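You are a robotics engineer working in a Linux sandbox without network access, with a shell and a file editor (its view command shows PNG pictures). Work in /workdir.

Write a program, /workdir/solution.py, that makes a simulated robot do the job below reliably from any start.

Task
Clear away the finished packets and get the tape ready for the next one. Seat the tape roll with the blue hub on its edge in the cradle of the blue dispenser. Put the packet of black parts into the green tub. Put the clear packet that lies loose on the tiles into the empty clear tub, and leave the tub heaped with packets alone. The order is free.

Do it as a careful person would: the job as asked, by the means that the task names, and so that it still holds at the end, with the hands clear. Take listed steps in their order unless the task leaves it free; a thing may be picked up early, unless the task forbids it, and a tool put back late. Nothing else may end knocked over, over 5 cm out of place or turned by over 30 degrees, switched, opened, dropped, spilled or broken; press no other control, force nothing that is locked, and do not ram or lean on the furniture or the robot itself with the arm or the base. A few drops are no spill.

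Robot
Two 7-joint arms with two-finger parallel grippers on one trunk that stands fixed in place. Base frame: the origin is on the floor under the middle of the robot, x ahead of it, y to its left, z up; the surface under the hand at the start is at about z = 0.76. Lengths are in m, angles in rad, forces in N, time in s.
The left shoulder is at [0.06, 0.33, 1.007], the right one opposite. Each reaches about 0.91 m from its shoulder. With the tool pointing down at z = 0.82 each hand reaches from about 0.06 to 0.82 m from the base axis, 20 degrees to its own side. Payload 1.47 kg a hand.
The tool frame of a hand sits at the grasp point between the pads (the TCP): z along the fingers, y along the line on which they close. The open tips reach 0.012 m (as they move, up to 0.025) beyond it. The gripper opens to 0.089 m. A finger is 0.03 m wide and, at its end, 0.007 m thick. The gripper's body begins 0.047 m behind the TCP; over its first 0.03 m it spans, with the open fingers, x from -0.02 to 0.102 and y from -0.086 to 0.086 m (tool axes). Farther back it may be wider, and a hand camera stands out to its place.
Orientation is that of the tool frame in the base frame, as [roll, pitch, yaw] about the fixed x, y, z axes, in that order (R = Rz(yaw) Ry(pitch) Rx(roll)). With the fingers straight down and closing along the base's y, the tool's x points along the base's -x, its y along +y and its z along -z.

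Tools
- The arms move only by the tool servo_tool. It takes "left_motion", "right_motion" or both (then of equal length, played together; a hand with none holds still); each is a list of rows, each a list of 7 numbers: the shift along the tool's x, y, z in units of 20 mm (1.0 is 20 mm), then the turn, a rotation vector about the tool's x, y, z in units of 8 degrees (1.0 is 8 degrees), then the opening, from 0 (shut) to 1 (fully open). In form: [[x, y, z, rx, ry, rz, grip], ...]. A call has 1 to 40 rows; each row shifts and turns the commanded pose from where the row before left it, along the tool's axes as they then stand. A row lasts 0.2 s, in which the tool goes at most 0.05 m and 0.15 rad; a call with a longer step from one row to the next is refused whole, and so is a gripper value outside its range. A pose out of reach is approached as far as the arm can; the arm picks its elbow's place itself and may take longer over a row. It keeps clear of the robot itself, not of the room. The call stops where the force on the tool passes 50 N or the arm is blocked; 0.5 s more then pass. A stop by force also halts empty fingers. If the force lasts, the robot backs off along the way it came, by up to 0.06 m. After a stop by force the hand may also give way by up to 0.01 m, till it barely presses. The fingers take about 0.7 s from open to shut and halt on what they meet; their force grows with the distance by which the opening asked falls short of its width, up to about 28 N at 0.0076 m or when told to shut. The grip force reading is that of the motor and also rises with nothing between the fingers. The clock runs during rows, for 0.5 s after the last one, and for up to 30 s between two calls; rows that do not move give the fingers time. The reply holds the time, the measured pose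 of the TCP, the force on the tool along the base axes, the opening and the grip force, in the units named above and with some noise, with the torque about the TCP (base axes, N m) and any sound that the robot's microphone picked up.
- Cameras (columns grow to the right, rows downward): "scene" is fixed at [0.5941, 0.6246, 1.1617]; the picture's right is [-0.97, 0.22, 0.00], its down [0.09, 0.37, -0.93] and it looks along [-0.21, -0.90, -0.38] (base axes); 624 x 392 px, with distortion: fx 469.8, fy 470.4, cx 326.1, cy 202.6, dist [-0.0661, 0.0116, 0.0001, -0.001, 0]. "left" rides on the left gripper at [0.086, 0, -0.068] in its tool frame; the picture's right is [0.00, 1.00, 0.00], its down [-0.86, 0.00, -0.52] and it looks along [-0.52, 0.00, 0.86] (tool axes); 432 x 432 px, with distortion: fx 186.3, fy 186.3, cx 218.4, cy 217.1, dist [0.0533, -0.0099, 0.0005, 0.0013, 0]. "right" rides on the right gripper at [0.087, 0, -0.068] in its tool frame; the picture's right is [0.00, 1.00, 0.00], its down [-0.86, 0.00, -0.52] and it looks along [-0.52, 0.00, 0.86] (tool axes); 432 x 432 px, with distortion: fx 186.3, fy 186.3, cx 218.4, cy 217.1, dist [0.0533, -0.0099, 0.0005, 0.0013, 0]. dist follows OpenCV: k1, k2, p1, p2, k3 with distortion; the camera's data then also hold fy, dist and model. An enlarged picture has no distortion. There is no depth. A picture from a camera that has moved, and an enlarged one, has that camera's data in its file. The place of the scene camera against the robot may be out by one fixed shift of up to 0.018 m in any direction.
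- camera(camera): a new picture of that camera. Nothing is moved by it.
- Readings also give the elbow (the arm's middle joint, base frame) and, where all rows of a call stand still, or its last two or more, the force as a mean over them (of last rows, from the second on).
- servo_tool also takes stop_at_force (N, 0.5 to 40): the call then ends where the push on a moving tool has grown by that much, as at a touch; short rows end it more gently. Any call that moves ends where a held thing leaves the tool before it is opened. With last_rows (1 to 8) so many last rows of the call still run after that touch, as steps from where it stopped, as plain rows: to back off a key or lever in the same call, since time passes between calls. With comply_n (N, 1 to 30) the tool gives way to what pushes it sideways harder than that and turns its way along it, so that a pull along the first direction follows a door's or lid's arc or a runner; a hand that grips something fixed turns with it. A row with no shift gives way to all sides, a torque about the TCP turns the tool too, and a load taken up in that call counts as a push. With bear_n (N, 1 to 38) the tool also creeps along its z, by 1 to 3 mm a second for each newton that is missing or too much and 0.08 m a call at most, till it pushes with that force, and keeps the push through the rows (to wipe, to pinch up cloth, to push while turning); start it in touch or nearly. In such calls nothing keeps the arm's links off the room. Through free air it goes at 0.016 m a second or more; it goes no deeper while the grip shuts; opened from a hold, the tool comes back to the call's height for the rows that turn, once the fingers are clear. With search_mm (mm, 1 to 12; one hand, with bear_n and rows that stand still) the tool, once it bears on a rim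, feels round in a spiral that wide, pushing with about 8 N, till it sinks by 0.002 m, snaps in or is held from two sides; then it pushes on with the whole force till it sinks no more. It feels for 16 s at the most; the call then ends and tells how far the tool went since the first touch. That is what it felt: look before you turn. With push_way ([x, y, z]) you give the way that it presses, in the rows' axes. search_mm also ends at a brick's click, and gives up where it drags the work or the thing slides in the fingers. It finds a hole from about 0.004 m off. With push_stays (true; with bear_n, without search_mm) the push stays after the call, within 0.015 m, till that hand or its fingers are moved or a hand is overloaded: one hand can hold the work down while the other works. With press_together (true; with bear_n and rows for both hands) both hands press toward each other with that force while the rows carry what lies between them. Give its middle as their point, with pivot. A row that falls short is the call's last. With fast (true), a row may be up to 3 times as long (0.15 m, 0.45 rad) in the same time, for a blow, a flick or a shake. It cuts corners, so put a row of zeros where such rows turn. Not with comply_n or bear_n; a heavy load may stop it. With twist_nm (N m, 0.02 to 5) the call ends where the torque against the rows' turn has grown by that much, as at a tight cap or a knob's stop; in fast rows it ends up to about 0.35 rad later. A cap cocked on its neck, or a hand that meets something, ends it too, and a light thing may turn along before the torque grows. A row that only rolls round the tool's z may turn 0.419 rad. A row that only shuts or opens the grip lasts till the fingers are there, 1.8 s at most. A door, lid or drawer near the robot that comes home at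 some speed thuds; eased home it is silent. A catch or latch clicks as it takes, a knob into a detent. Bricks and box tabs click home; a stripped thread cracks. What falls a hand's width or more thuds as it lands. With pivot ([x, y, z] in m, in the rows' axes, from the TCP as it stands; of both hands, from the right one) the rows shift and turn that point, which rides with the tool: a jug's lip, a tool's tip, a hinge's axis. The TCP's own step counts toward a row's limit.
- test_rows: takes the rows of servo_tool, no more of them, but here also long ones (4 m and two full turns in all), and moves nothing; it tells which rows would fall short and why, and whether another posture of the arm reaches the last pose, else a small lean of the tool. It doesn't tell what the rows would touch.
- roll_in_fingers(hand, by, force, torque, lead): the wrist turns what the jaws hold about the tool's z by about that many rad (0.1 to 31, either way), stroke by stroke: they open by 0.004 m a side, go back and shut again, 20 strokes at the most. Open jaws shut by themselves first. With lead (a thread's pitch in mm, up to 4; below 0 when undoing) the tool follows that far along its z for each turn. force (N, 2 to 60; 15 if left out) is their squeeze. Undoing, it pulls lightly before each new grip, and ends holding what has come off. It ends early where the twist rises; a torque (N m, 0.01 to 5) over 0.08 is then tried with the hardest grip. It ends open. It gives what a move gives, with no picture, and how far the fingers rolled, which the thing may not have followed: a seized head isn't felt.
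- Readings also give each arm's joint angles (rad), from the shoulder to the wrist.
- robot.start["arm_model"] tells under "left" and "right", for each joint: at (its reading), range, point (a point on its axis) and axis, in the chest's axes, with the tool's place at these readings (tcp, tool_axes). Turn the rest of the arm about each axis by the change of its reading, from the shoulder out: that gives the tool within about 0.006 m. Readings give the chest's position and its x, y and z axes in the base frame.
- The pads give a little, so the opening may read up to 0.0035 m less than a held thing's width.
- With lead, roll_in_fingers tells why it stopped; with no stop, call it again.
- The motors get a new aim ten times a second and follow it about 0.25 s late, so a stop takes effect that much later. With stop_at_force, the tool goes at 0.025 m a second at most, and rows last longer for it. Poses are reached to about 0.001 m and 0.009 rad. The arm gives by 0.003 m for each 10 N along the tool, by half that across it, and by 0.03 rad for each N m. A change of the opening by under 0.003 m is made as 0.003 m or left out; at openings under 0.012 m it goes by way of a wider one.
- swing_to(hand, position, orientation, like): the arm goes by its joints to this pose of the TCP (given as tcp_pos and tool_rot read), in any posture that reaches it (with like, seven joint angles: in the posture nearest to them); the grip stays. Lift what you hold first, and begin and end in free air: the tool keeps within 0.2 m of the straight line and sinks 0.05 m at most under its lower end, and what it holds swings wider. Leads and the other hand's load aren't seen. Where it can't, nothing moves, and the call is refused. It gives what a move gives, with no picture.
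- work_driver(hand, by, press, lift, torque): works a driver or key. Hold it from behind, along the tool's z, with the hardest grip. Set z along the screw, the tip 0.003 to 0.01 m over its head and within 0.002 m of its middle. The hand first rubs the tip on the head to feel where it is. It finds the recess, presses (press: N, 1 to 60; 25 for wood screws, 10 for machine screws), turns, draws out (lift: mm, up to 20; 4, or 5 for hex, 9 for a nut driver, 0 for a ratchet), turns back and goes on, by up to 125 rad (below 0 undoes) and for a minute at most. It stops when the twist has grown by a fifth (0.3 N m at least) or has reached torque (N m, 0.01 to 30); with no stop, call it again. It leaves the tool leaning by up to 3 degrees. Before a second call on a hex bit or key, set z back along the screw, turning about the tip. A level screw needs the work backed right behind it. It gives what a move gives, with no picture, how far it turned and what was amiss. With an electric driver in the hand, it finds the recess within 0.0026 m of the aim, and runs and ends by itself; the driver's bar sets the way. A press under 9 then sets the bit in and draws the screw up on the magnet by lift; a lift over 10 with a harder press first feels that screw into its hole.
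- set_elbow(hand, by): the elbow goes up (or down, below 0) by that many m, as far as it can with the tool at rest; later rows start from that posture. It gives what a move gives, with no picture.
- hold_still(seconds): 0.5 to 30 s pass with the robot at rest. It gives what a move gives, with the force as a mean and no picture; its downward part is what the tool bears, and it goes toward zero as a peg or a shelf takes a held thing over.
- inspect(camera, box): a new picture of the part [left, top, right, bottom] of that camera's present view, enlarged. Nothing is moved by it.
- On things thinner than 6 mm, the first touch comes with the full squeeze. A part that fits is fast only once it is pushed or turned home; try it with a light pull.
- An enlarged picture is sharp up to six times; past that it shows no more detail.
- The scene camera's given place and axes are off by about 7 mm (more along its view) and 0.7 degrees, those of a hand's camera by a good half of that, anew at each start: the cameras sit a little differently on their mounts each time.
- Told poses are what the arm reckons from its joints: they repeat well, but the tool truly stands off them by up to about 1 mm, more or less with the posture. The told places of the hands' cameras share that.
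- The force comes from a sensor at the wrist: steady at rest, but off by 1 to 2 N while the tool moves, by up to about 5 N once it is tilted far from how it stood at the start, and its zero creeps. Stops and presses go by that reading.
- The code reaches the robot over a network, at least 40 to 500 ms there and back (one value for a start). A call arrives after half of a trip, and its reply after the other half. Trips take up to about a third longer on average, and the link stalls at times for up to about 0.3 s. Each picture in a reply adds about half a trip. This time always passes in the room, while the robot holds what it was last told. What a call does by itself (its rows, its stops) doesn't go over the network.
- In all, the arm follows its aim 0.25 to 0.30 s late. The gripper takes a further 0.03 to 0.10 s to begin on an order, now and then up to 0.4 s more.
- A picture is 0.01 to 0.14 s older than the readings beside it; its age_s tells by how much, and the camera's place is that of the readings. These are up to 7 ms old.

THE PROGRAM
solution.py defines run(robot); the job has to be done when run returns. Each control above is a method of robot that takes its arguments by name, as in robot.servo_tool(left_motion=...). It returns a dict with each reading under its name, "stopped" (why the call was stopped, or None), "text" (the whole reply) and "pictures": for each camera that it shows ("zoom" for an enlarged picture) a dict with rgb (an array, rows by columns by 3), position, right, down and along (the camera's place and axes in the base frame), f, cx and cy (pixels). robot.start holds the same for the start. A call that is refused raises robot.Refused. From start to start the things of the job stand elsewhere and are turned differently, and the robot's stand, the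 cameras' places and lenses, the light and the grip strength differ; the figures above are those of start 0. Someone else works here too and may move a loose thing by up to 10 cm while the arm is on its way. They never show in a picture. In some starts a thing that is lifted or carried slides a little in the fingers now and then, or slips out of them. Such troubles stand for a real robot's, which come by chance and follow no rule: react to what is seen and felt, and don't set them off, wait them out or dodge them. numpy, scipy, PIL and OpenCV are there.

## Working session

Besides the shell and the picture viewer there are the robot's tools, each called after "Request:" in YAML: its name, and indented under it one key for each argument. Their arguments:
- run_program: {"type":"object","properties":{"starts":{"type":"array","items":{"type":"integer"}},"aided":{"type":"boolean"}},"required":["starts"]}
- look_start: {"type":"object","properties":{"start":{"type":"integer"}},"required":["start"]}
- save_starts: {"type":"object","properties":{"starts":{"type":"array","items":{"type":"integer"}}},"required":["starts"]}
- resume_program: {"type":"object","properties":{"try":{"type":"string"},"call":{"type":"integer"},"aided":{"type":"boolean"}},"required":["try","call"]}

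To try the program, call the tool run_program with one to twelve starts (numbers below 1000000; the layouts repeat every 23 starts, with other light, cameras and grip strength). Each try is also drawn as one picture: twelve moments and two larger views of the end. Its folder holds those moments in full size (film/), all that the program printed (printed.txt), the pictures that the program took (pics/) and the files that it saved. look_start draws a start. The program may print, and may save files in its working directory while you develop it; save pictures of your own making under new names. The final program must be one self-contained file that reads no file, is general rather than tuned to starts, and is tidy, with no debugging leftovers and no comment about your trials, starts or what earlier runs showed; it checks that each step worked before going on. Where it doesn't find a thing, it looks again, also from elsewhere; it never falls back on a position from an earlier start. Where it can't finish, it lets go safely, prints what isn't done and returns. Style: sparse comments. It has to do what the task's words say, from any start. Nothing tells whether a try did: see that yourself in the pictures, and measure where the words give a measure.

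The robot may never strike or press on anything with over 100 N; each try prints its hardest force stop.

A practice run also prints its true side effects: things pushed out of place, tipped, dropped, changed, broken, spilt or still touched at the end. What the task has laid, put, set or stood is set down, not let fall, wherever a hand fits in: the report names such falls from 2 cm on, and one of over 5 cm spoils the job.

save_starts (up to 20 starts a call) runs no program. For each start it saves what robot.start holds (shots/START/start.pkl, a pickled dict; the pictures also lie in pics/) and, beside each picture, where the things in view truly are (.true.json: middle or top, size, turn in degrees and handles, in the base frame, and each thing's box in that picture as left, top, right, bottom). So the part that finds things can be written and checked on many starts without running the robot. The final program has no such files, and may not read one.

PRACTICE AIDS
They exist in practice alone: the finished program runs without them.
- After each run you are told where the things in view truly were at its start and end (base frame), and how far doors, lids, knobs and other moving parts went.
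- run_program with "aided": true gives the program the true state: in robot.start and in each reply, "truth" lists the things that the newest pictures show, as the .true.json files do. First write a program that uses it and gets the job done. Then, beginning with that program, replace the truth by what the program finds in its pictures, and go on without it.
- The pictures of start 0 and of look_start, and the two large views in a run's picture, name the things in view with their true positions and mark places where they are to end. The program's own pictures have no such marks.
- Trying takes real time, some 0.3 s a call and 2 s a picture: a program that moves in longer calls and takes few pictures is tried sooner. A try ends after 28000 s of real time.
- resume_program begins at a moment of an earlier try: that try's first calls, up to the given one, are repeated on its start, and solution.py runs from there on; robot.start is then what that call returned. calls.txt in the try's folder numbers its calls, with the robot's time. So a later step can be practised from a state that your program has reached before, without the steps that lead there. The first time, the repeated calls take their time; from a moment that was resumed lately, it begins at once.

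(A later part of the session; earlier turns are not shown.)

View /workdir/runs/027_start1020/film.png

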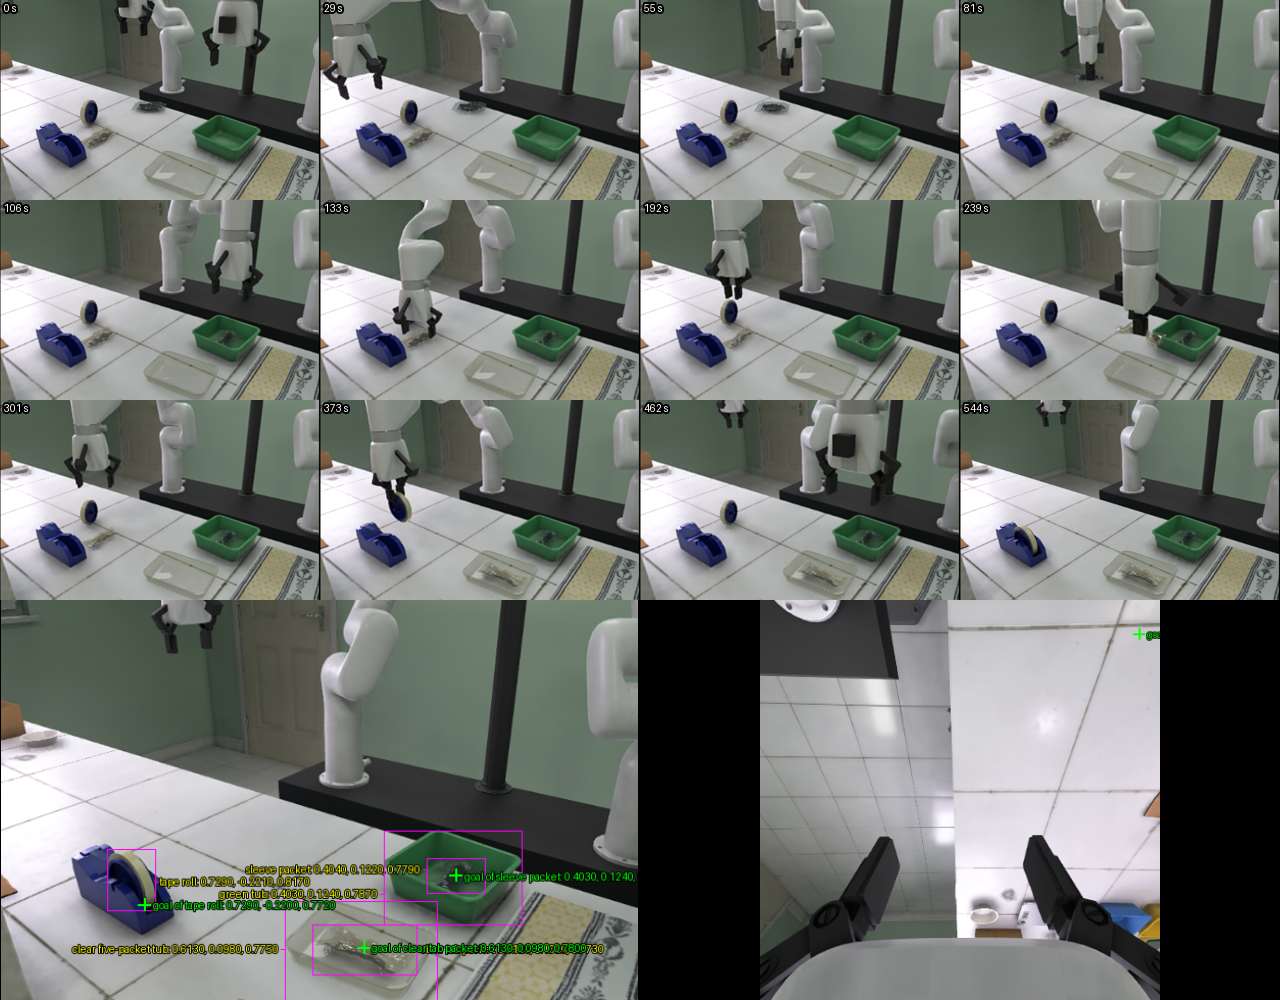

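View /workdir/runs/027_start1013/film.png

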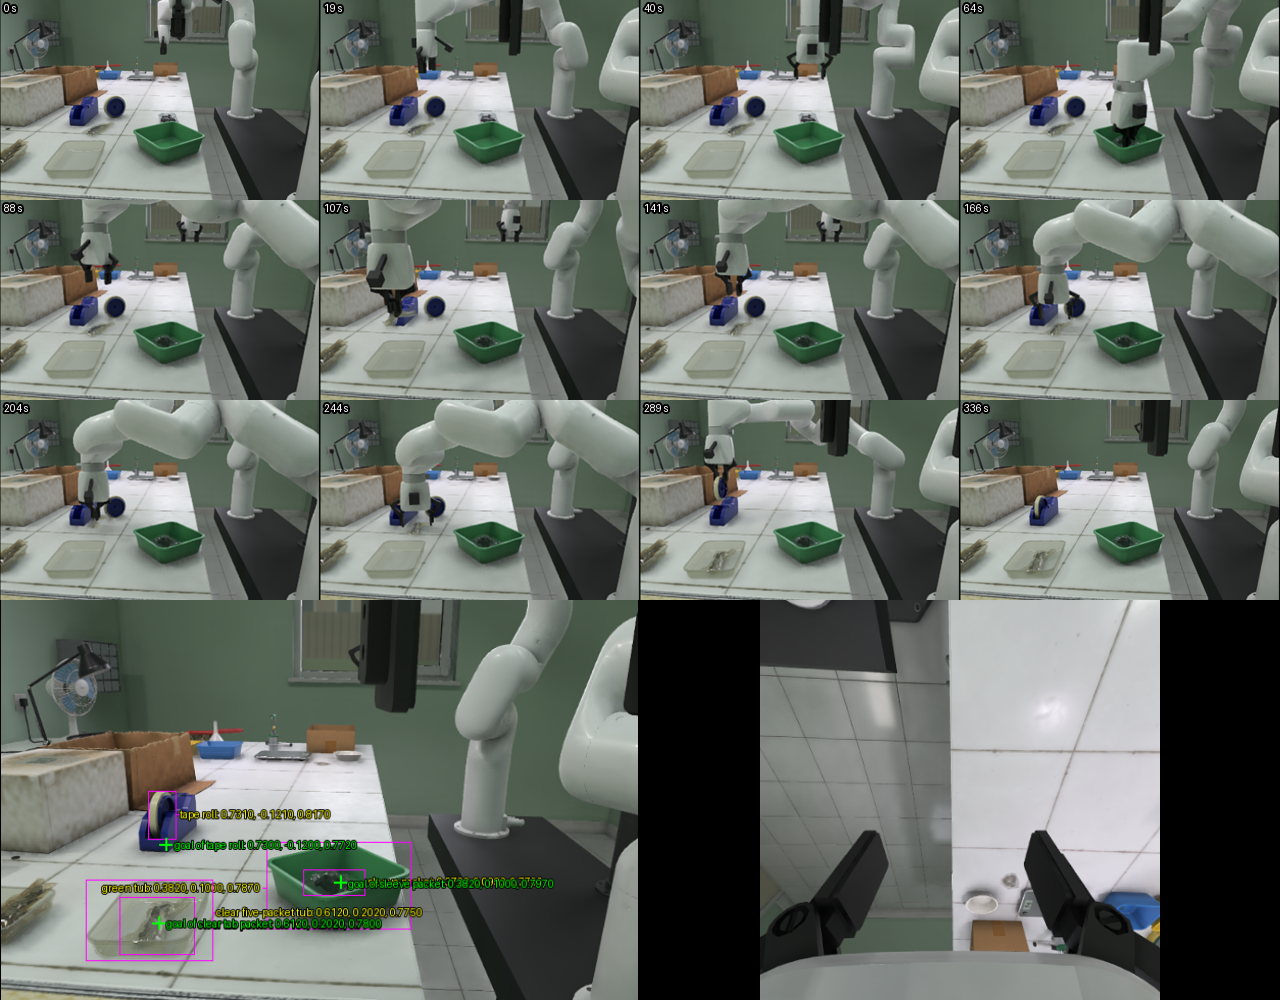

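```bash
cd /workdir && md5sum solution.py && for d in runs/026_* runs/027_*; do echo "== $d"; cat $d/printed.txt; done; ls runs/027_start1020; grep -n "stay put" -B40 -A25 solution.py
```

```text
938995cd865f94ba15767ce15a4fb643  solution.py
== runs/026_start1000
Done: both packets are in their tubs and the roll is seated.
== runs/026_start1001
roll: stopped in row 6 (right hand): the held thing left the tool; the commanded pose is now the measured one
roll: stopped in row 5 (right hand): the held thing left the tool; the commanded pose is now the measured one
roll: stopped in row 10 (right hand): the held thing left the tool; the commanded pose is now the measured one
roll: stopped in row 2 (right hand): the held thing left the tool; the commanded pose is now the measured one
Done: both packets are in their tubs and the roll is seated.
== runs/026_start1002
black packet: the black packet has moved
Done: both packets are in their tubs and the roll is seated.
== runs/026_start1003
Done: both packets are in their tubs and the roll is seated.
== runs/026_start1004
Done: both packets are in their tubs and the roll is seated.
== runs/026_start1005
black packet: the black packet has moved
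Done: both packets are in their tubs and the roll is seated.
== runs/026_start1006
Done: both packets are in their tubs and the roll is seated.
== runs/026_start1007
clear packet: the clear packet has moved
Done: both packets are in their tubs and the roll is seated.
== runs/026_start1008
Done: both packets are in their tubs and the roll is seated.
== runs/026_start1009
Done: both packets are in their tubs and the roll is seated.
== runs/026_start1010
Done: both packets are in their tubs and the roll is seated.
== runs/026_start1011
Done: both packets are in their tubs and the roll is seated.
== runs/027_start1012
Done: both packets are in their tubs and the roll is seated.
== runs/027_start1013
clear packet: the clear tub doesn't stay put
clear packet: the clear tub doesn't stay put
Done: both packets are in their tubs and the roll is seated.
== runs/027_start1014
Done: both packets are in their tubs and the roll is seated.
== runs/027_start1015
clear packet: the clear packet has moved
Done: both packets are in their tubs and the roll is seated.
== runs/027_start1016
Done: both packets are in their tubs and the roll is seated.
== runs/027_start1017
clear packet: the clear packet has moved
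Done: both packets are in their tubs and the roll is seated.
== runs/027_start1018
Done: both packets are in their tubs and the roll is seated.
== runs/027_start1019
clear packet: the clear packet has moved
Done: both packets are in their tubs and the roll is seated.
== runs/027_start1020
black packet: the black packet has moved
clear packet: the clear tub doesn't stay put
clear packet: the clear tub doesn't stay put
roll: the axle doesn't find the notches
Done: both packets are in their tubs and the roll is seated.
== runs/027_start1021
Done: both packets are in their tubs and the roll is seated.
== runs/027_start1022
Done: both packets are in their tubs and the roll is seated.
== runs/027_start1023
clear packet: the clear packet is not where it was
Done: both packets are in their tubs and the roll is seated.
calls.txt
film
film.png
pics
printed.txt
solution.py
968-        found = [find(name, view, self.places, WORKPLACE, 0.85 if name == "roll" else 0.5) for view in views]
969-        for score, place in sorted(found, key=lambda pair: -pair[0]):
970-            if name not in self.places and score >= (0.3 if name in MODELS else LEAST[name]):
971-                self.places[name] = place
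972-                if name in MODELS:
973-                    with suppress(Setback):
974-                        self.examine(name, self.nearest(name))
975-
976-    def require(self, name):
977-        self.survey([name])
978-        if name not in self.places:
979-            raise Setback(f"the {name} is nowhere to be seen")
980-        return self.places[name]
981-
982-    def observe(self, arm, name, also=None, slack=0.0):
983-        """Takes a thing's place anew; gives how far that is from where it was thought to be, and the view."""
984-        before = self.places[name]
985-        middle = middle_of(name, before)
986-        for zoom in ([(middle, ZOOM[name]), ()] if name in ZOOM else [()]):
987-            view = arm.look(*zoom)
988-            score, place = find(name, view, {**self.places, **(also or {})}, middle, 0.15)
989-            if score >= LEAST[name]:
990-                moved = shift_between(name, before, place)
991-                if moved > slack:
992-                    self.places[name] = place
993-                return moved, view
994-        del self.places[name]
995-        raise Setback(f"the {name} is not where it was")
996-
997-    def examine(self, name, side, yaw=None):
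998-        """Hovers over a thing till it is seen where it was thought to be."""
999-        arm = self.use(side)
1000-        arm.opening = OPEN
1001-        for _ in range(5):
1002-            middle = middle_of(name, self.places[name])
1003-            facing = np.clip(arm.pose.yaw if yaw is None else yaw, *(easy_yaw(side, middle) + [-2.8, 2.8]))
1004-            arm.travel(Pose(at_height(middle + 0.03 * heading(facing), 0.96), facing), 0.935)
1005-            moved, view = self.observe(arm, name)
1006-            if moved < 0.02:
1007-                return view
1008:        raise Setback(f"the {name} doesn't stay put")
1009-
1010-    def close_in(self, name, planner, heights):
1011-        """Nears a thing stage by stage, starting over whenever it is seen elsewhere; gives the plan."""
1012-        stage = 0
1013-        for _ in range(12):
1014-            plan = planner()
1015-            if plan.cost >= HOPELESS and stage > 0:
1016-                raise Setback(f"no hand can get at the {name}")
1017-            if stage == len(heights):
1018-                return plan
1019-            arm = self.use(plan.side)
1020-            if not arm.holding:
1021-                arm.opening = plan.opening
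1022-            arm.travel(plan.pose.shifted(heights[stage] * UP), max(CARRY, plan.pose.p[2] + 0.075))
1023-            moved, _ = self.observe(arm, name)
1024-            stage = stage + 1 if moved < 0.015 else 0
1025:        raise Setback(f"the {name} doesn't stay put")
1026-
1027-    def calibrate(self, side):
1028-        """Looks at a thing from all round, which also shows how the hand's camera sits on its mount."""
1029-        arm, name = self.arms[side], "dispenser" if side == "right" else "roll"
1030-        if arm.mount.any():
1031-            return
1032-        self.require(name)
1033-        views = [self.examine(name, side, SIGN[side] * yaw) for yaw in (0.4, 1.6, 3.0, 4.7)]
1034-        share, place = fit(name, views, solids(self.places), keep_mount=True)
1035-        if share < 0.55:
1036-            arm.mount = np.zeros(6)
1037-            raise Setback(f"the views of the {name} don't agree")
1038-        self.places[name] = place
1039-
1040-    def is_done(self, name):
1041-        goal = GOAL_OF[name]
1042-        place = self.require(goal)
1043-        if name != "roll":
1044-            view = self.examine(goal, self.nearest(goal))
1045-            filled = holds_packet(goal, self.places[goal], view)
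1046-            if filled:
1047-                self.places[name] = self.places[goal]
1048-            return filled
1049-        if name not in self.places or apart(self.places[name].p, place.p) > 0.03:
1050-            return False
--
1126-        return arm.tool.relative(roll)
1127-
1128-    def stand_up(self, arm, held):
1129-        """Sets the roll on its edge where the right hand can take it from above."""
1130-        lean = 0.0 if gripped_by_faces(held) else AXLE_LEAN - np.pi / 2
1131-
1132-        def plans():
1133-            for cost, p in free_spots(self.places, 0.13):
1134-                cost += 3 * apart(p, arm.pose.p) + 10 * max(0, abs(apart(p, SHOULDER[arm.side]) - 0.5) - 0.04)
1135-                cost += 30 * max(0, apart(p, SHOULDER["right"]) - 0.6) + 6 * max(0, 0.5 - p[0])
1136-                for yaw in easy_yaw(arm.side, p) + ACROSS:
1137-                    pose = Pose(p, yaw, lean * heading(yaw)[:2]).placing(held.p, p + ROLL_RADIUS * UP)
1138-                    yield Plan(cost + 0.2 * abs(yaw - arm.pose.yaw), arm.side, pose, 0.03)
1139-
1140-        plan = self.choose(plans())
1141-        if plan.cost >= HOPELESS:
1142-            raise Setback("there is no room to stand the roll up")
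1143-        pose, target = plan.pose, plan.pose.p + plan.pose.R @ held.p
1144-        arm.travel(pose.shifted(0.06 * UP), 0.94)
1145-        held = self.measure_held(arm, held)
1146-        axle = pose.R @ held.R[:, 1]
1147-        droop = np.arcsin(axle[2]) * (axle @ heading(pose.yaw))
1148-        arm.set_down(pose._replace(lean=pose.lean - droop * heading(pose.yaw)[:2]).placing(held.p, target), 1.2)
1149-        self.places["roll"] = Place.upright(target, bearing(axle) - np.pi / 2, target[2])
1150-
1151-    def plan_seating(self, held):
1152-        plan = self.choose(roll_drops(seat_in(self.places["dispenser"]), held), ["dispenser"])
1153-        if plan.cost >= HOPELESS:
1154-            raise Setback("the cradle is out of reach")
1155-        return plan.pose
1156-
1157-    def hover_over_cradle(self, arm, held):
1158-        """From straight above the held roll hides much of the dispenser, so that view only shows a move."""
1159-        for _ in range(5):
1160-            for back, slack in ((0.07, 0.003), (0.0, 0.007)):
1161-                pose = self.plan_seating(held)
1162-                arm.travel(pose.shifted(0.075 * UP - back * outward("right", pose.p)), pose.p[2] + 0.075)
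1163-                moved, _ = self.observe(arm, "dispenser", {"roll": arm.tool.absolute(held)}, slack)
1164-            if moved <= slack:
1165-                return
1166:        raise Setback("the dispenser doesn't stay put")
1167-
1168-    def insert(self, arm, held):
1169-        for offset in (0, 0.002, -0.002, 0.004, -0.004):
1170-            self.hover_over_cradle(arm, held)
1171-            held = self.measure_held(arm, held)
1172-            dispenser = self.places["dispenser"]
1173-            pose = self.plan_seating(held).shifted(offset * dispenser.R[:, 0])
1174-            arm.travel(pose.shifted(0.06 * UP))
1175-            arm.settle(pose.shifted(0.06 * UP), 0.001)
1176-            arm.feel(pose.shifted(0.025 * UP), 4, 0.005)
1177-            if arm.pose.p[2] < pose.p[2] + 0.03:
1178-                arm.settle(pose.shifted(0.025 * UP), 0.001)
1179-                arm.feel(pose.shifted(-0.008 * UP), 4)
1180-            if arm.pose.p[2] < pose.p[2] + 0.005:
1181-                arm.jaws(0.045)
1182-                arm.move(within_reach("right", arm.pose.shifted(0.05 * UP)), step=0.02)
1183-                self.places["roll"] = seat_in(dispenser)
1184-                return
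1185-            arm.move(arm.pose.at(pose.p[2] + 0.06), step=0.02)
1186-        raise Setback("the axle doesn't find the notches")
1187-
1188-    def plan_roll(self):
1189-        return self.choose([plan for side in SIGN for plan in roll_grips(side, self.places["roll"])], ["roll"])
1190-
1191-    def seat_roll(self):
```

```bash
cd /workdir && sed -n 1,420p solution.py
```

```text
"""Clears two packets into their tubs and seats a tape roll in its dispenser."""
from collections import namedtuple
from contextlib import suppress
from functools import lru_cache
from itertools import cycle, product

import cv2
import numpy as np
from scipy.spatial.transform import Rotation

TABLE, STAND_EDGE, FAR_EDGE = 0.76, 0.21, 0.86
UP = np.array([0.0, 0.0, 1.0])
SHOULDER = {"left": np.array([0.06, 0.33, 1.007]), "right": np.array([0.06, -0.33, 1.007])}
PARKING = {"left": np.array([0.3, 0.58, 1.08]), "right": np.array([0.3, -0.58, 1.08])}
OTHER = {"left": "right", "right": "left"}
SIGN = {"left": 1, "right": -1}
OPEN = 0.089
CARRY = 0.915
HOPELESS = 30

ROLL_RADIUS, HUB_RADIUS, HUB_HALF, AXLE_HALF = 0.046, 0.0382, 0.0126, 0.0211
SEAT = TABLE + 0.058
AXLE_IN_HAND = np.array([0.008, 0.0, 0.045])

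# Length along the thing's heading, width, height.
SIZE = {
    "black packet": (0.132, 0.078, 0.030),
    "clear packet": (0.128, 0.062, 0.020),
    "green tub": (0.162, 0.162, 0.055),
    "clear tub": (0.169, 0.123, 0.030),
}
GOAL_OF = {"black packet": "green tub", "clear packet": "clear tub", "roll": "dispenser"}
# The least score at which a thing counts as seen.
LEAST = {"dispenser": 0.45, "roll": 0.5, "green tub": 0.4, "clear tub": 0.44,
         "black packet": 0.42, "clear packet": 0.3}


class Setback(Exception):
    """A step did not work out and has to be taken up anew."""


def unit(v):
    return np.asarray(v, float) / np.linalg.norm(v)


def heading(yaw):
    return np.array([np.cos(yaw), np.sin(yaw), 0.0])


def bearing(v):
    return np.arctan2(v[1], v[0])


def turn(rotvec):
    return cv2.Rodrigues(np.asarray(rotvec, float))[0]


def wrap(angle, period):
    return (angle + period / 2) % period - period / 2


def at_height(p, z):
    return np.array([p[0], p[1], z])


def apart(a, b):
    return np.hypot(a[0] - b[0], a[1] - b[1])


class Pose(namedtuple("Pose", "p yaw lean", defaults=[np.zeros(2)])):
    """A tool pose: yaw is where the camera looks, lean where the fingers point off the vertical."""

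    @property
    def R(self):
        return turn([self.lean[1], -self.lean[0], 0]) @ turn(self.yaw * UP) @ np.diag([-1.0, 1, -1])

    def shifted(self, by):
        return self._replace(p=self.p + by)

    def at(self, z):
        return self._replace(p=at_height(self.p, z))

    def placing(self, tool_point, where):
        return self._replace(p=where - self.R @ tool_point)


class Place(namedtuple("Place", "p R")):
    """Where a thing is. Its y axis is the roll's axle; the dispenser's origin is under its notches."""

    @classmethod
    def upright(cls, p, yaw, z=TABLE):
        return cls(at_height(p, z), turn(yaw * UP))

    @property
    def yaw(self):
        return bearing(self.R[:, 1]) - np.pi / 2

    def world(self, points):
        return self.p + np.asarray(points) @ self.R.T

    def local(self, points):
        return (points - self.p) @ self.R

    def relative(self, other):
        return Place(self.local(other.p), self.R.T @ other.R)

    def absolute(self, other):
        return Place(self.world(other.p), self.R @ other.R)

    def nudged(self, step):
        return Place(self.world(step[:3]), self.R @ turn(step[3:6]))


def standing(roll):
    return abs(roll.R[2, 1]) < 0.5


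def seat_in(dispenser, z=SEAT):
    return Place(at_height(dispenser.p, z), dispenser.R)


def middle_of(name, place):
    return place.world([-0.032, 0, 0.04]) if name == "dispenser" else place.p


def shift_between(name, a, b):
    turned = np.linalg.norm(np.cross(a.R[:, 1], b.R[:, 1]))
    if name == "green tub":
        turned = abs(wrap(a.yaw - b.yaw, np.pi / 2))
    return np.linalg.norm(a.p - b.p) + 0.04 * turned


# ---------------------------------------------------------------- pictures

class View:
    """A picture from a hand's camera, seen through that arm's present estimate of the camera's mount."""

    def __init__(self, picture, arm):
        self.rgb = np.asarray(picture["rgb"], np.float32)
        self.size = np.array(self.rgb.shape[1::-1])
        self.f, self.centre = picture["f"], np.array([picture["cx"], picture["cy"]])
        self.dist = picture.get("dist")
        axes = np.array([picture["right"], picture["down"], picture["along"]]).T
        self.lens = arm.tool.relative(Place(np.array(picture["position"]), axes))
        self.tool, self.arm, self.width = arm.tool, arm, arm.width
        self.paints = None

    @property
    def camera(self):
        return self.tool.absolute(self.lens.nudged(self.arm.mount))

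    def in_camera(self, points):
        return self.camera.local(np.atleast_2d(points))

    def project(self, points):
        q = self.in_camera(points)
        xy = np.clip(q[:, :2] / np.maximum(q[:, 2:], 1e-3), -20, 20)
        if self.dist is not None:
            k1, k2, p1, p2 = self.dist[:4]
            r2 = np.minimum((xy ** 2).sum(1, keepdims=True), 3.0)
            xy = xy * (1 + k1 * r2 + k2 * r2 ** 2 + 2 * (xy @ [p2, p1])[:, None]) + r2 * [p2, p1]
        return self.centre + self.f * xy

    def on_plane(self, pixel, z):
        xy = (np.asarray(pixel, float) - self.centre) / self.f
        if self.dist is not None:
            xy = xy / (1 + self.dist[0] * (xy @ xy))
        camera = self.camera
        ray = camera.R @ [*xy, 1.0]
        return camera.p + ray * (z - camera.p[2]) / min(ray[2], -1e-3)

    def unblocked(self, margin=0.003):
        """Marks the pixels that the gripper itself doesn't cover."""
        inner, tip = self.width / 2, fingertip(self.width)
        parts = [[(inner - margin, tip + margin), (inner + 0.007 + margin, tip + margin),
                  (inner + 0.018 + margin, -0.01), (inner - margin, -0.03)],
                 [(inner - margin, -0.005), (inner + 0.02 + margin, -0.005), (inner + 0.046 + margin, -0.05),
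                  (0.06, -0.07), (0.0, -0.07), (inner - margin, -0.03)]]
        solids = [[(x, side * y, z) for y, z in part for x in (-0.015, 0.015 + margin)]
                  for part in parts for side in (-1, 1)]
        solids.append(list(product((-0.015, 0.038), (-0.1, 0.1), (-0.08, -0.06 + margin))))
        free = np.ones(self.rgb.shape[:2], np.uint8)
        for solid in solids:
            hull = cv2.convexHull(self.project(self.tool.world(solid)).astype(np.int32))
            cv2.fillConvexPoly(free, hull, 0)
        return free

    def clear_of(self, scene):
        """Marks the pixels that neither the gripper nor a thing of the scene covers."""
        taken = cv2.dilate((render(self, scene) != NOTHING).astype(np.uint8), np.ones((5, 5), np.uint8))
        return self.unblocked() * (1 - taken)

    def from_above(self, grid, z, scene=()):
        """Resamples the picture onto a level plane; also tells where it shows that plane."""
        uv = self.project(grid.points(z)).astype(np.float32).reshape(grid.n, grid.n, 2)
        seen = cv2.remap(self.clear_of(scene), uv[..., 0], uv[..., 1], cv2.INTER_NEAREST)
        return sample(self.rgb, uv), seen > 0


class Grid:
    """A square patch of the table; columns run along x and rows along y."""

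    def __init__(self, middle, radius, cell):
        self.cell, self.n = cell, int(2 * radius / cell) + 1
        self.corner = np.array(middle[:2]) - cell * (self.n - 1) / 2
        self.x = self.corner[0] + cell * np.arange(self.n)

    def point(self, column, row):
        return at_height(self.corner + self.cell * np.array([column, row]), TABLE)

    def points(self, z=TABLE):
        rows, columns = np.indices((self.n, self.n)).reshape(2, -1)
        return np.c_[self.corner + self.cell * np.c_[columns, rows], np.full(rows.size, z)]


# ---------------------------------------------------------------- finding packets and tubs

def ramp(value, low, high):
    return np.clip((value - low) / (high - low), 0, 1)


def tints(rgb):
    """Lightness, yellowness and greenness in log units, in which shade changes only the first."""
    r, g, b = np.moveaxis(np.log(rgb + 5), -1, 0)
    return np.dstack([(r + g + b) / 3, (r + g) / 2 - b, g - (r + b) / 2]).astype(np.float32)


def front_edge(view):
    """The x from which on the tiles begin; nearer by, the robot's dark stand could pass for a packet."""
    grid = Grid([STAND_EDGE + 0.07, view.camera.p[1]], 0.25, 0.004)
    rgb, seen = view.from_above(grid, TABLE)
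    light = np.ma.median(np.ma.array(tints(rgb)[..., 0], mask=~seen), axis=0).filled(np.nan)
    step = np.nan_to_num(np.convolve(light, [0.25] * 4 + [0] + [-0.25] * 4, "same"))
    step *= abs(grid.x - grid.x.mean()) < 0.07
    return grid.x[step.argmax()] + 0.008 if step.max() > 0.15 else STAND_EDGE


def against_tiles(tint, seen, cell):
    """The tints less those of the bare tiles round about."""
    bright = seen & (tint[..., 0] > np.percentile(tint[seen][:, 0], 70) - 0.35)
    overall = np.array([np.percentile(tint[bright][:, k], q) for k, q in enumerate((60, 35, 40))], np.float32)
    tiles, window = overall, (int(0.12 / cell) | 1,) * 2
    for slack in (0.035, 0.022, 0.018):
        off = tint - tiles
        bare = seen & (off[..., 0] > -10 * slack) & (off[..., 1] < slack) & (off[..., 1] > -0.12)
        sums = np.dstack([tint, np.ones_like(tint[..., 0])]) * bare[..., None]
        sums = cv2.blur(cv2.blur(sums, window), window)
        tiles = (sums[..., :3] + 0.01 * overall) / (sums[..., 3:] + 0.01)
    return tint - tiles


def materials(view, grid, z, scene=()):
    """How much each cell of a level plane looks like each kind of surface, from 0 to 1, and where it is seen."""
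    rgb, seen = view.from_above(grid, z, scene)
    over_table = seen & (grid.x > view.arm.front) & (grid.x < FAR_EDGE)
    if over_table.sum() * grid.cell ** 2 < 0.005:
        return None, seen
    tint = against_tiles(tints(cv2.GaussianBlur(rgb, (0, 0), 0.8)), over_table, grid.cell)
    light, yellow, green = np.moveaxis(tint, -1, 0)
    green = ramp(green - 0.5 * np.maximum(yellow, 0), 0.1, 0.25)
    plain = over_table * (1 - green) * ramp(yellow, -0.45, -0.25)
    grey = plain * ramp(-yellow, -0.12, -0.06)
    return {
        "green": green,
        "black": grey * ramp(-light, 0.45, 0.85),
        "smoky": grey * ramp(-light, 0.1, 0.25),
        "film": plain * ramp(yellow, 0.05, 0.1),
        "steel": plain * ramp(yellow, 0.02, 0.06) * ramp(-light, 0.15, 0.4),
        "amber": plain * ramp(yellow, 0.17, 0.26),
        "clear": plain * ramp(yellow, 0.008, 0.04) * ramp(-yellow, -0.19, -0.12) * ramp(light, -0.6, -0.35),
    }, seen


class Boxes:
    """Means of the materials over boxes that lie, at one heading, about every cell of a grid."""

    def __init__(self, maps, seen, grid, yaw):
        self.maps, self.cell, self.n = maps, grid.cell, grid.n
        self.warp = cv2.getRotationMatrix2D(((grid.n - 1) / 2,) * 2, np.degrees(yaw), 1)
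        self.pad = int(0.11 / grid.cell)
        self.seen = seen.astype(np.float32)
        self.sums = {}

    def total(self, name, x0, x1, y0, y1):
        if name not in self.sums:
            image = cv2.warpAffine(self.seen * self.maps.get(name, 1), self.warp, (self.n, self.n))
            self.sums[name] = cv2.integral(np.pad(image, self.pad), sdepth=cv2.CV_32F)
        x0, x1, y0, y1 = (self.pad + int(round(v / self.cell + 0.5)) for v in (x0, x1, y0, y1))
        s, n = self.sums[name], self.n
        strip = s[y1:y1 + n] - s[y0:y0 + n]
        return (strip[:, x1:x1 + n] - strip[:, x0:x0 + n]) / ((x1 - x0) * (y1 - y0))

    def mean(self, name, box, unseen):
        share = self.total("seen", *box)
        fill = np.maximum(0.4 - share, 0)
        return (self.total(name, *box) + unseen * fill) / (share + fill)

    def inside(self, name, length, width):
        return self.mean(name, (-length / 2, length / 2, -width / 2, width / 2), 0)

    def sides(self, name, length, width, start, end, unseen):
        """Four strips along a rectangle's sides, from start to end outside it."""
        a, b = length / 2, width / 2
        u, v = a - 0.012, b - 0.012
        strips = [(a + start, a + end, -v, v), (-a - end, -a - start, -v, v),
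                  (-u, u, b + start, b + end), (-u, u, -b - end, -b - start)]
        return np.array([self.mean(name, strip, unseen) for strip in strips])

    def outline(self, name, length, width, band, gap=0.0):
        steps = (self.sides(name, length, width, -band - gap, -gap, 0.5)
                 - self.sides(name, length, width, gap, band + gap, 0.25))
        return 0.75 * steps.mean(0) + 0.25 * steps.min(0)


def like_black_packet(b):
    around = b.sides("black", 0.11, 0.06, 0.004, 0.02, 0.3)
    core = 0.5 * b.inside("black", 0.08, 0.02) + 0.5 * b.inside("black", 0.085, 0.045) - around.max(0)
    return core * (0.8 + 0.5 * b.outline("smoky", 0.128, 0.074, 0.012))


def like_clear_packet(b):
    around = b.sides("film", 0.118, 0.056, 0.004, 0.018, 0.3)
    body = b.inside("film", 0.115, 0.052) - 0.6 * around.mean(0) - 0.4 * around.max(0)
    heaped = ramp(b.inside("amber", 0.115, 0.052), 0.04, 0.14)
    return body * (1 - heaped) * (0.4 + 0.6 * ramp(b.inside("steel", 0.08, 0.03), 0.1, 0.5))


def like_green_tub(b):
    return b.outline("green", 0.162, 0.162, 0.012)


def like_clear_tub(b):
    return (b.outline("clear", 0.169, 0.123, 0.011, 0.002) * ramp(b.inside("clear", 0.14, 0.095), 0.1, 0.35)
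            - 1.5 * b.inside("amber", 0.15, 0.10))


# Scoring function, height of the outline, turn after which it looks the same.
LOOKS = {
    "black packet": (like_black_packet, 0.012, np.pi),
    "clear packet": (like_clear_packet, 0.007, np.pi),
    "green tub": (like_green_tub, 0.053, np.pi / 2),
    "clear tub": (like_clear_tub, 0.029, np.pi),
}


def spot(name, view, scene, near, radius):
    """The best match for a packet or tub within the radius, as (score, place)."""
    judge, height, period = LOOKS[name]
    grid = Grid(near, radius + 0.11, 0.002 if radius < 0.25 else 0.0035)
    maps, seen = materials(view, grid, TABLE + height, scene)
    if maps is None:
        return 0.0, None
    rows, columns = np.indices(seen.shape) - (grid.n - 1) / 2
    allowed = np.hypot(rows, columns) * grid.cell <= radius

    def best_at(yaw):
        boxes = Boxes(maps, seen, grid, yaw)
        _, score, _, cell = cv2.minMaxLoc(judge(boxes) * allowed)
        return score, Place.upright(grid.point(*cv2.invertAffineTransform(boxes.warp) @ [*cell, 1]), yaw)

    _, rough = max(map(best_at, np.arange(0, period, np.pi / 18)), key=lambda found: found[0])
    return max(map(best_at, rough.yaw + np.linspace(-0.12, 0.12, 7)), key=lambda found: found[0])


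def holds_packet(name, tub, view):
    grid = Grid(tub.p, 0.2, 0.002)
    maps, seen = materials(view, grid, TABLE + 0.01)
    floor = seen & (abs(tub.local(grid.points())[:, :2]) < [0.045, 0.035]).all(1).reshape(seen.shape)
    material, least = ("black", 0.08) if name == "green tub" else ("film", 0.22)
    return maps is not None and floor.any() and maps[material][floor].mean() > least


# ---------------------------------------------------------------- measuring the roll and the dispenser

BLUE, NOTHING, TAPE = 0, 1, 2


class Slab:
    """An outline in a thing's x-z plane, drawn out along its y."""

    def __init__(self, outline, y0, y1, paint=BLUE):
        x, z = np.array(outline, float).T
        self.caps = np.array([np.c_[x, np.full(len(x), y), z] for y in (y0, y1)])
        self.middle, self.paint = (y0 + y1) / 2, paint
        self.convex = cv2.isContourConvex(np.c_[x, z].astype(np.float32) * 1000)

    def edge_points(self, spacing=0.003):
        ends = [(cap[k - 1], cap[k]) for cap in self.caps for k in range(len(cap))] + list(zip(*self.caps))
        rows = []
        for a, b in ends:
            count = int(np.linalg.norm(b - a) / spacing) + 1
            rows += [[*(a + (b - a) * (k + 0.5) / count), *unit(b - a)] for k in range(count)]
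        return rows

    def draw(self, image, view, place, scale):
        uv = (view.project(place.world(self.caps.reshape(-1, 3))) + 0.5) * scale - 0.5
        uv = np.round(uv * 16).astype(np.int32)
        if self.convex:
            faces = [cv2.convexHull(uv)]
        else:
            a, b = np.split(uv, 2)
            faces = [a, b, *np.stack([a, b, np.roll(b, 1, 0), np.roll(a, 1, 0)], 1)]
        for face in faces:
            cv2.fillPoly(image, [face], self.paint, shift=4)


def disc(radius, y0, y1, paint=BLUE, corners=64):
    angles = np.linspace(0, 2 * np.pi, corners, endpoint=False)
    return Slab(radius * np.c_[np.cos(angles), np.sin(angles)], y0, y1, paint)


WALL = np.array([(-111.4, 0), (-115.9, 50), (-111.4, 71.2), (-95, 71.9), (-65, 52), (-57, 50.3), (-49, 51.3),
                 (-16.3, 62.5), (-4.8, 64.7), (-4.8, 54), (4.8, 54), (4.8, 64.7), (13.6, 63.2), (30.3, 58.1),
                 (49.4, 36.4), (53.2, 0)]) / 1000
BODY = np.array([(-111.4, 0), (-115.1, 50), (-112, 73.7), (-99, 73), (-95, 69), (-65, 50), (-45, 48), (-43, 10),
                 (47, 10), (48, 25), (51.8, 24.2), (52, 0)]) / 1000
TAPE_HALF, AXLE_RADIUS, WALL_IN, WALL_OUT = 0.007, 0.0034, 0.0148, 0.028
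MODELS = {
    "dispenser": [Slab(WALL, -WALL_OUT, -WALL_IN), Slab(BODY, -WALL_IN, WALL_IN), Slab(WALL, WALL_IN, WALL_OUT)],
    "roll": [disc(AXLE_RADIUS, -AXLE_HALF, -HUB_HALF, corners=16), disc(HUB_RADIUS, -HUB_HALF, -TAPE_HALF),
```

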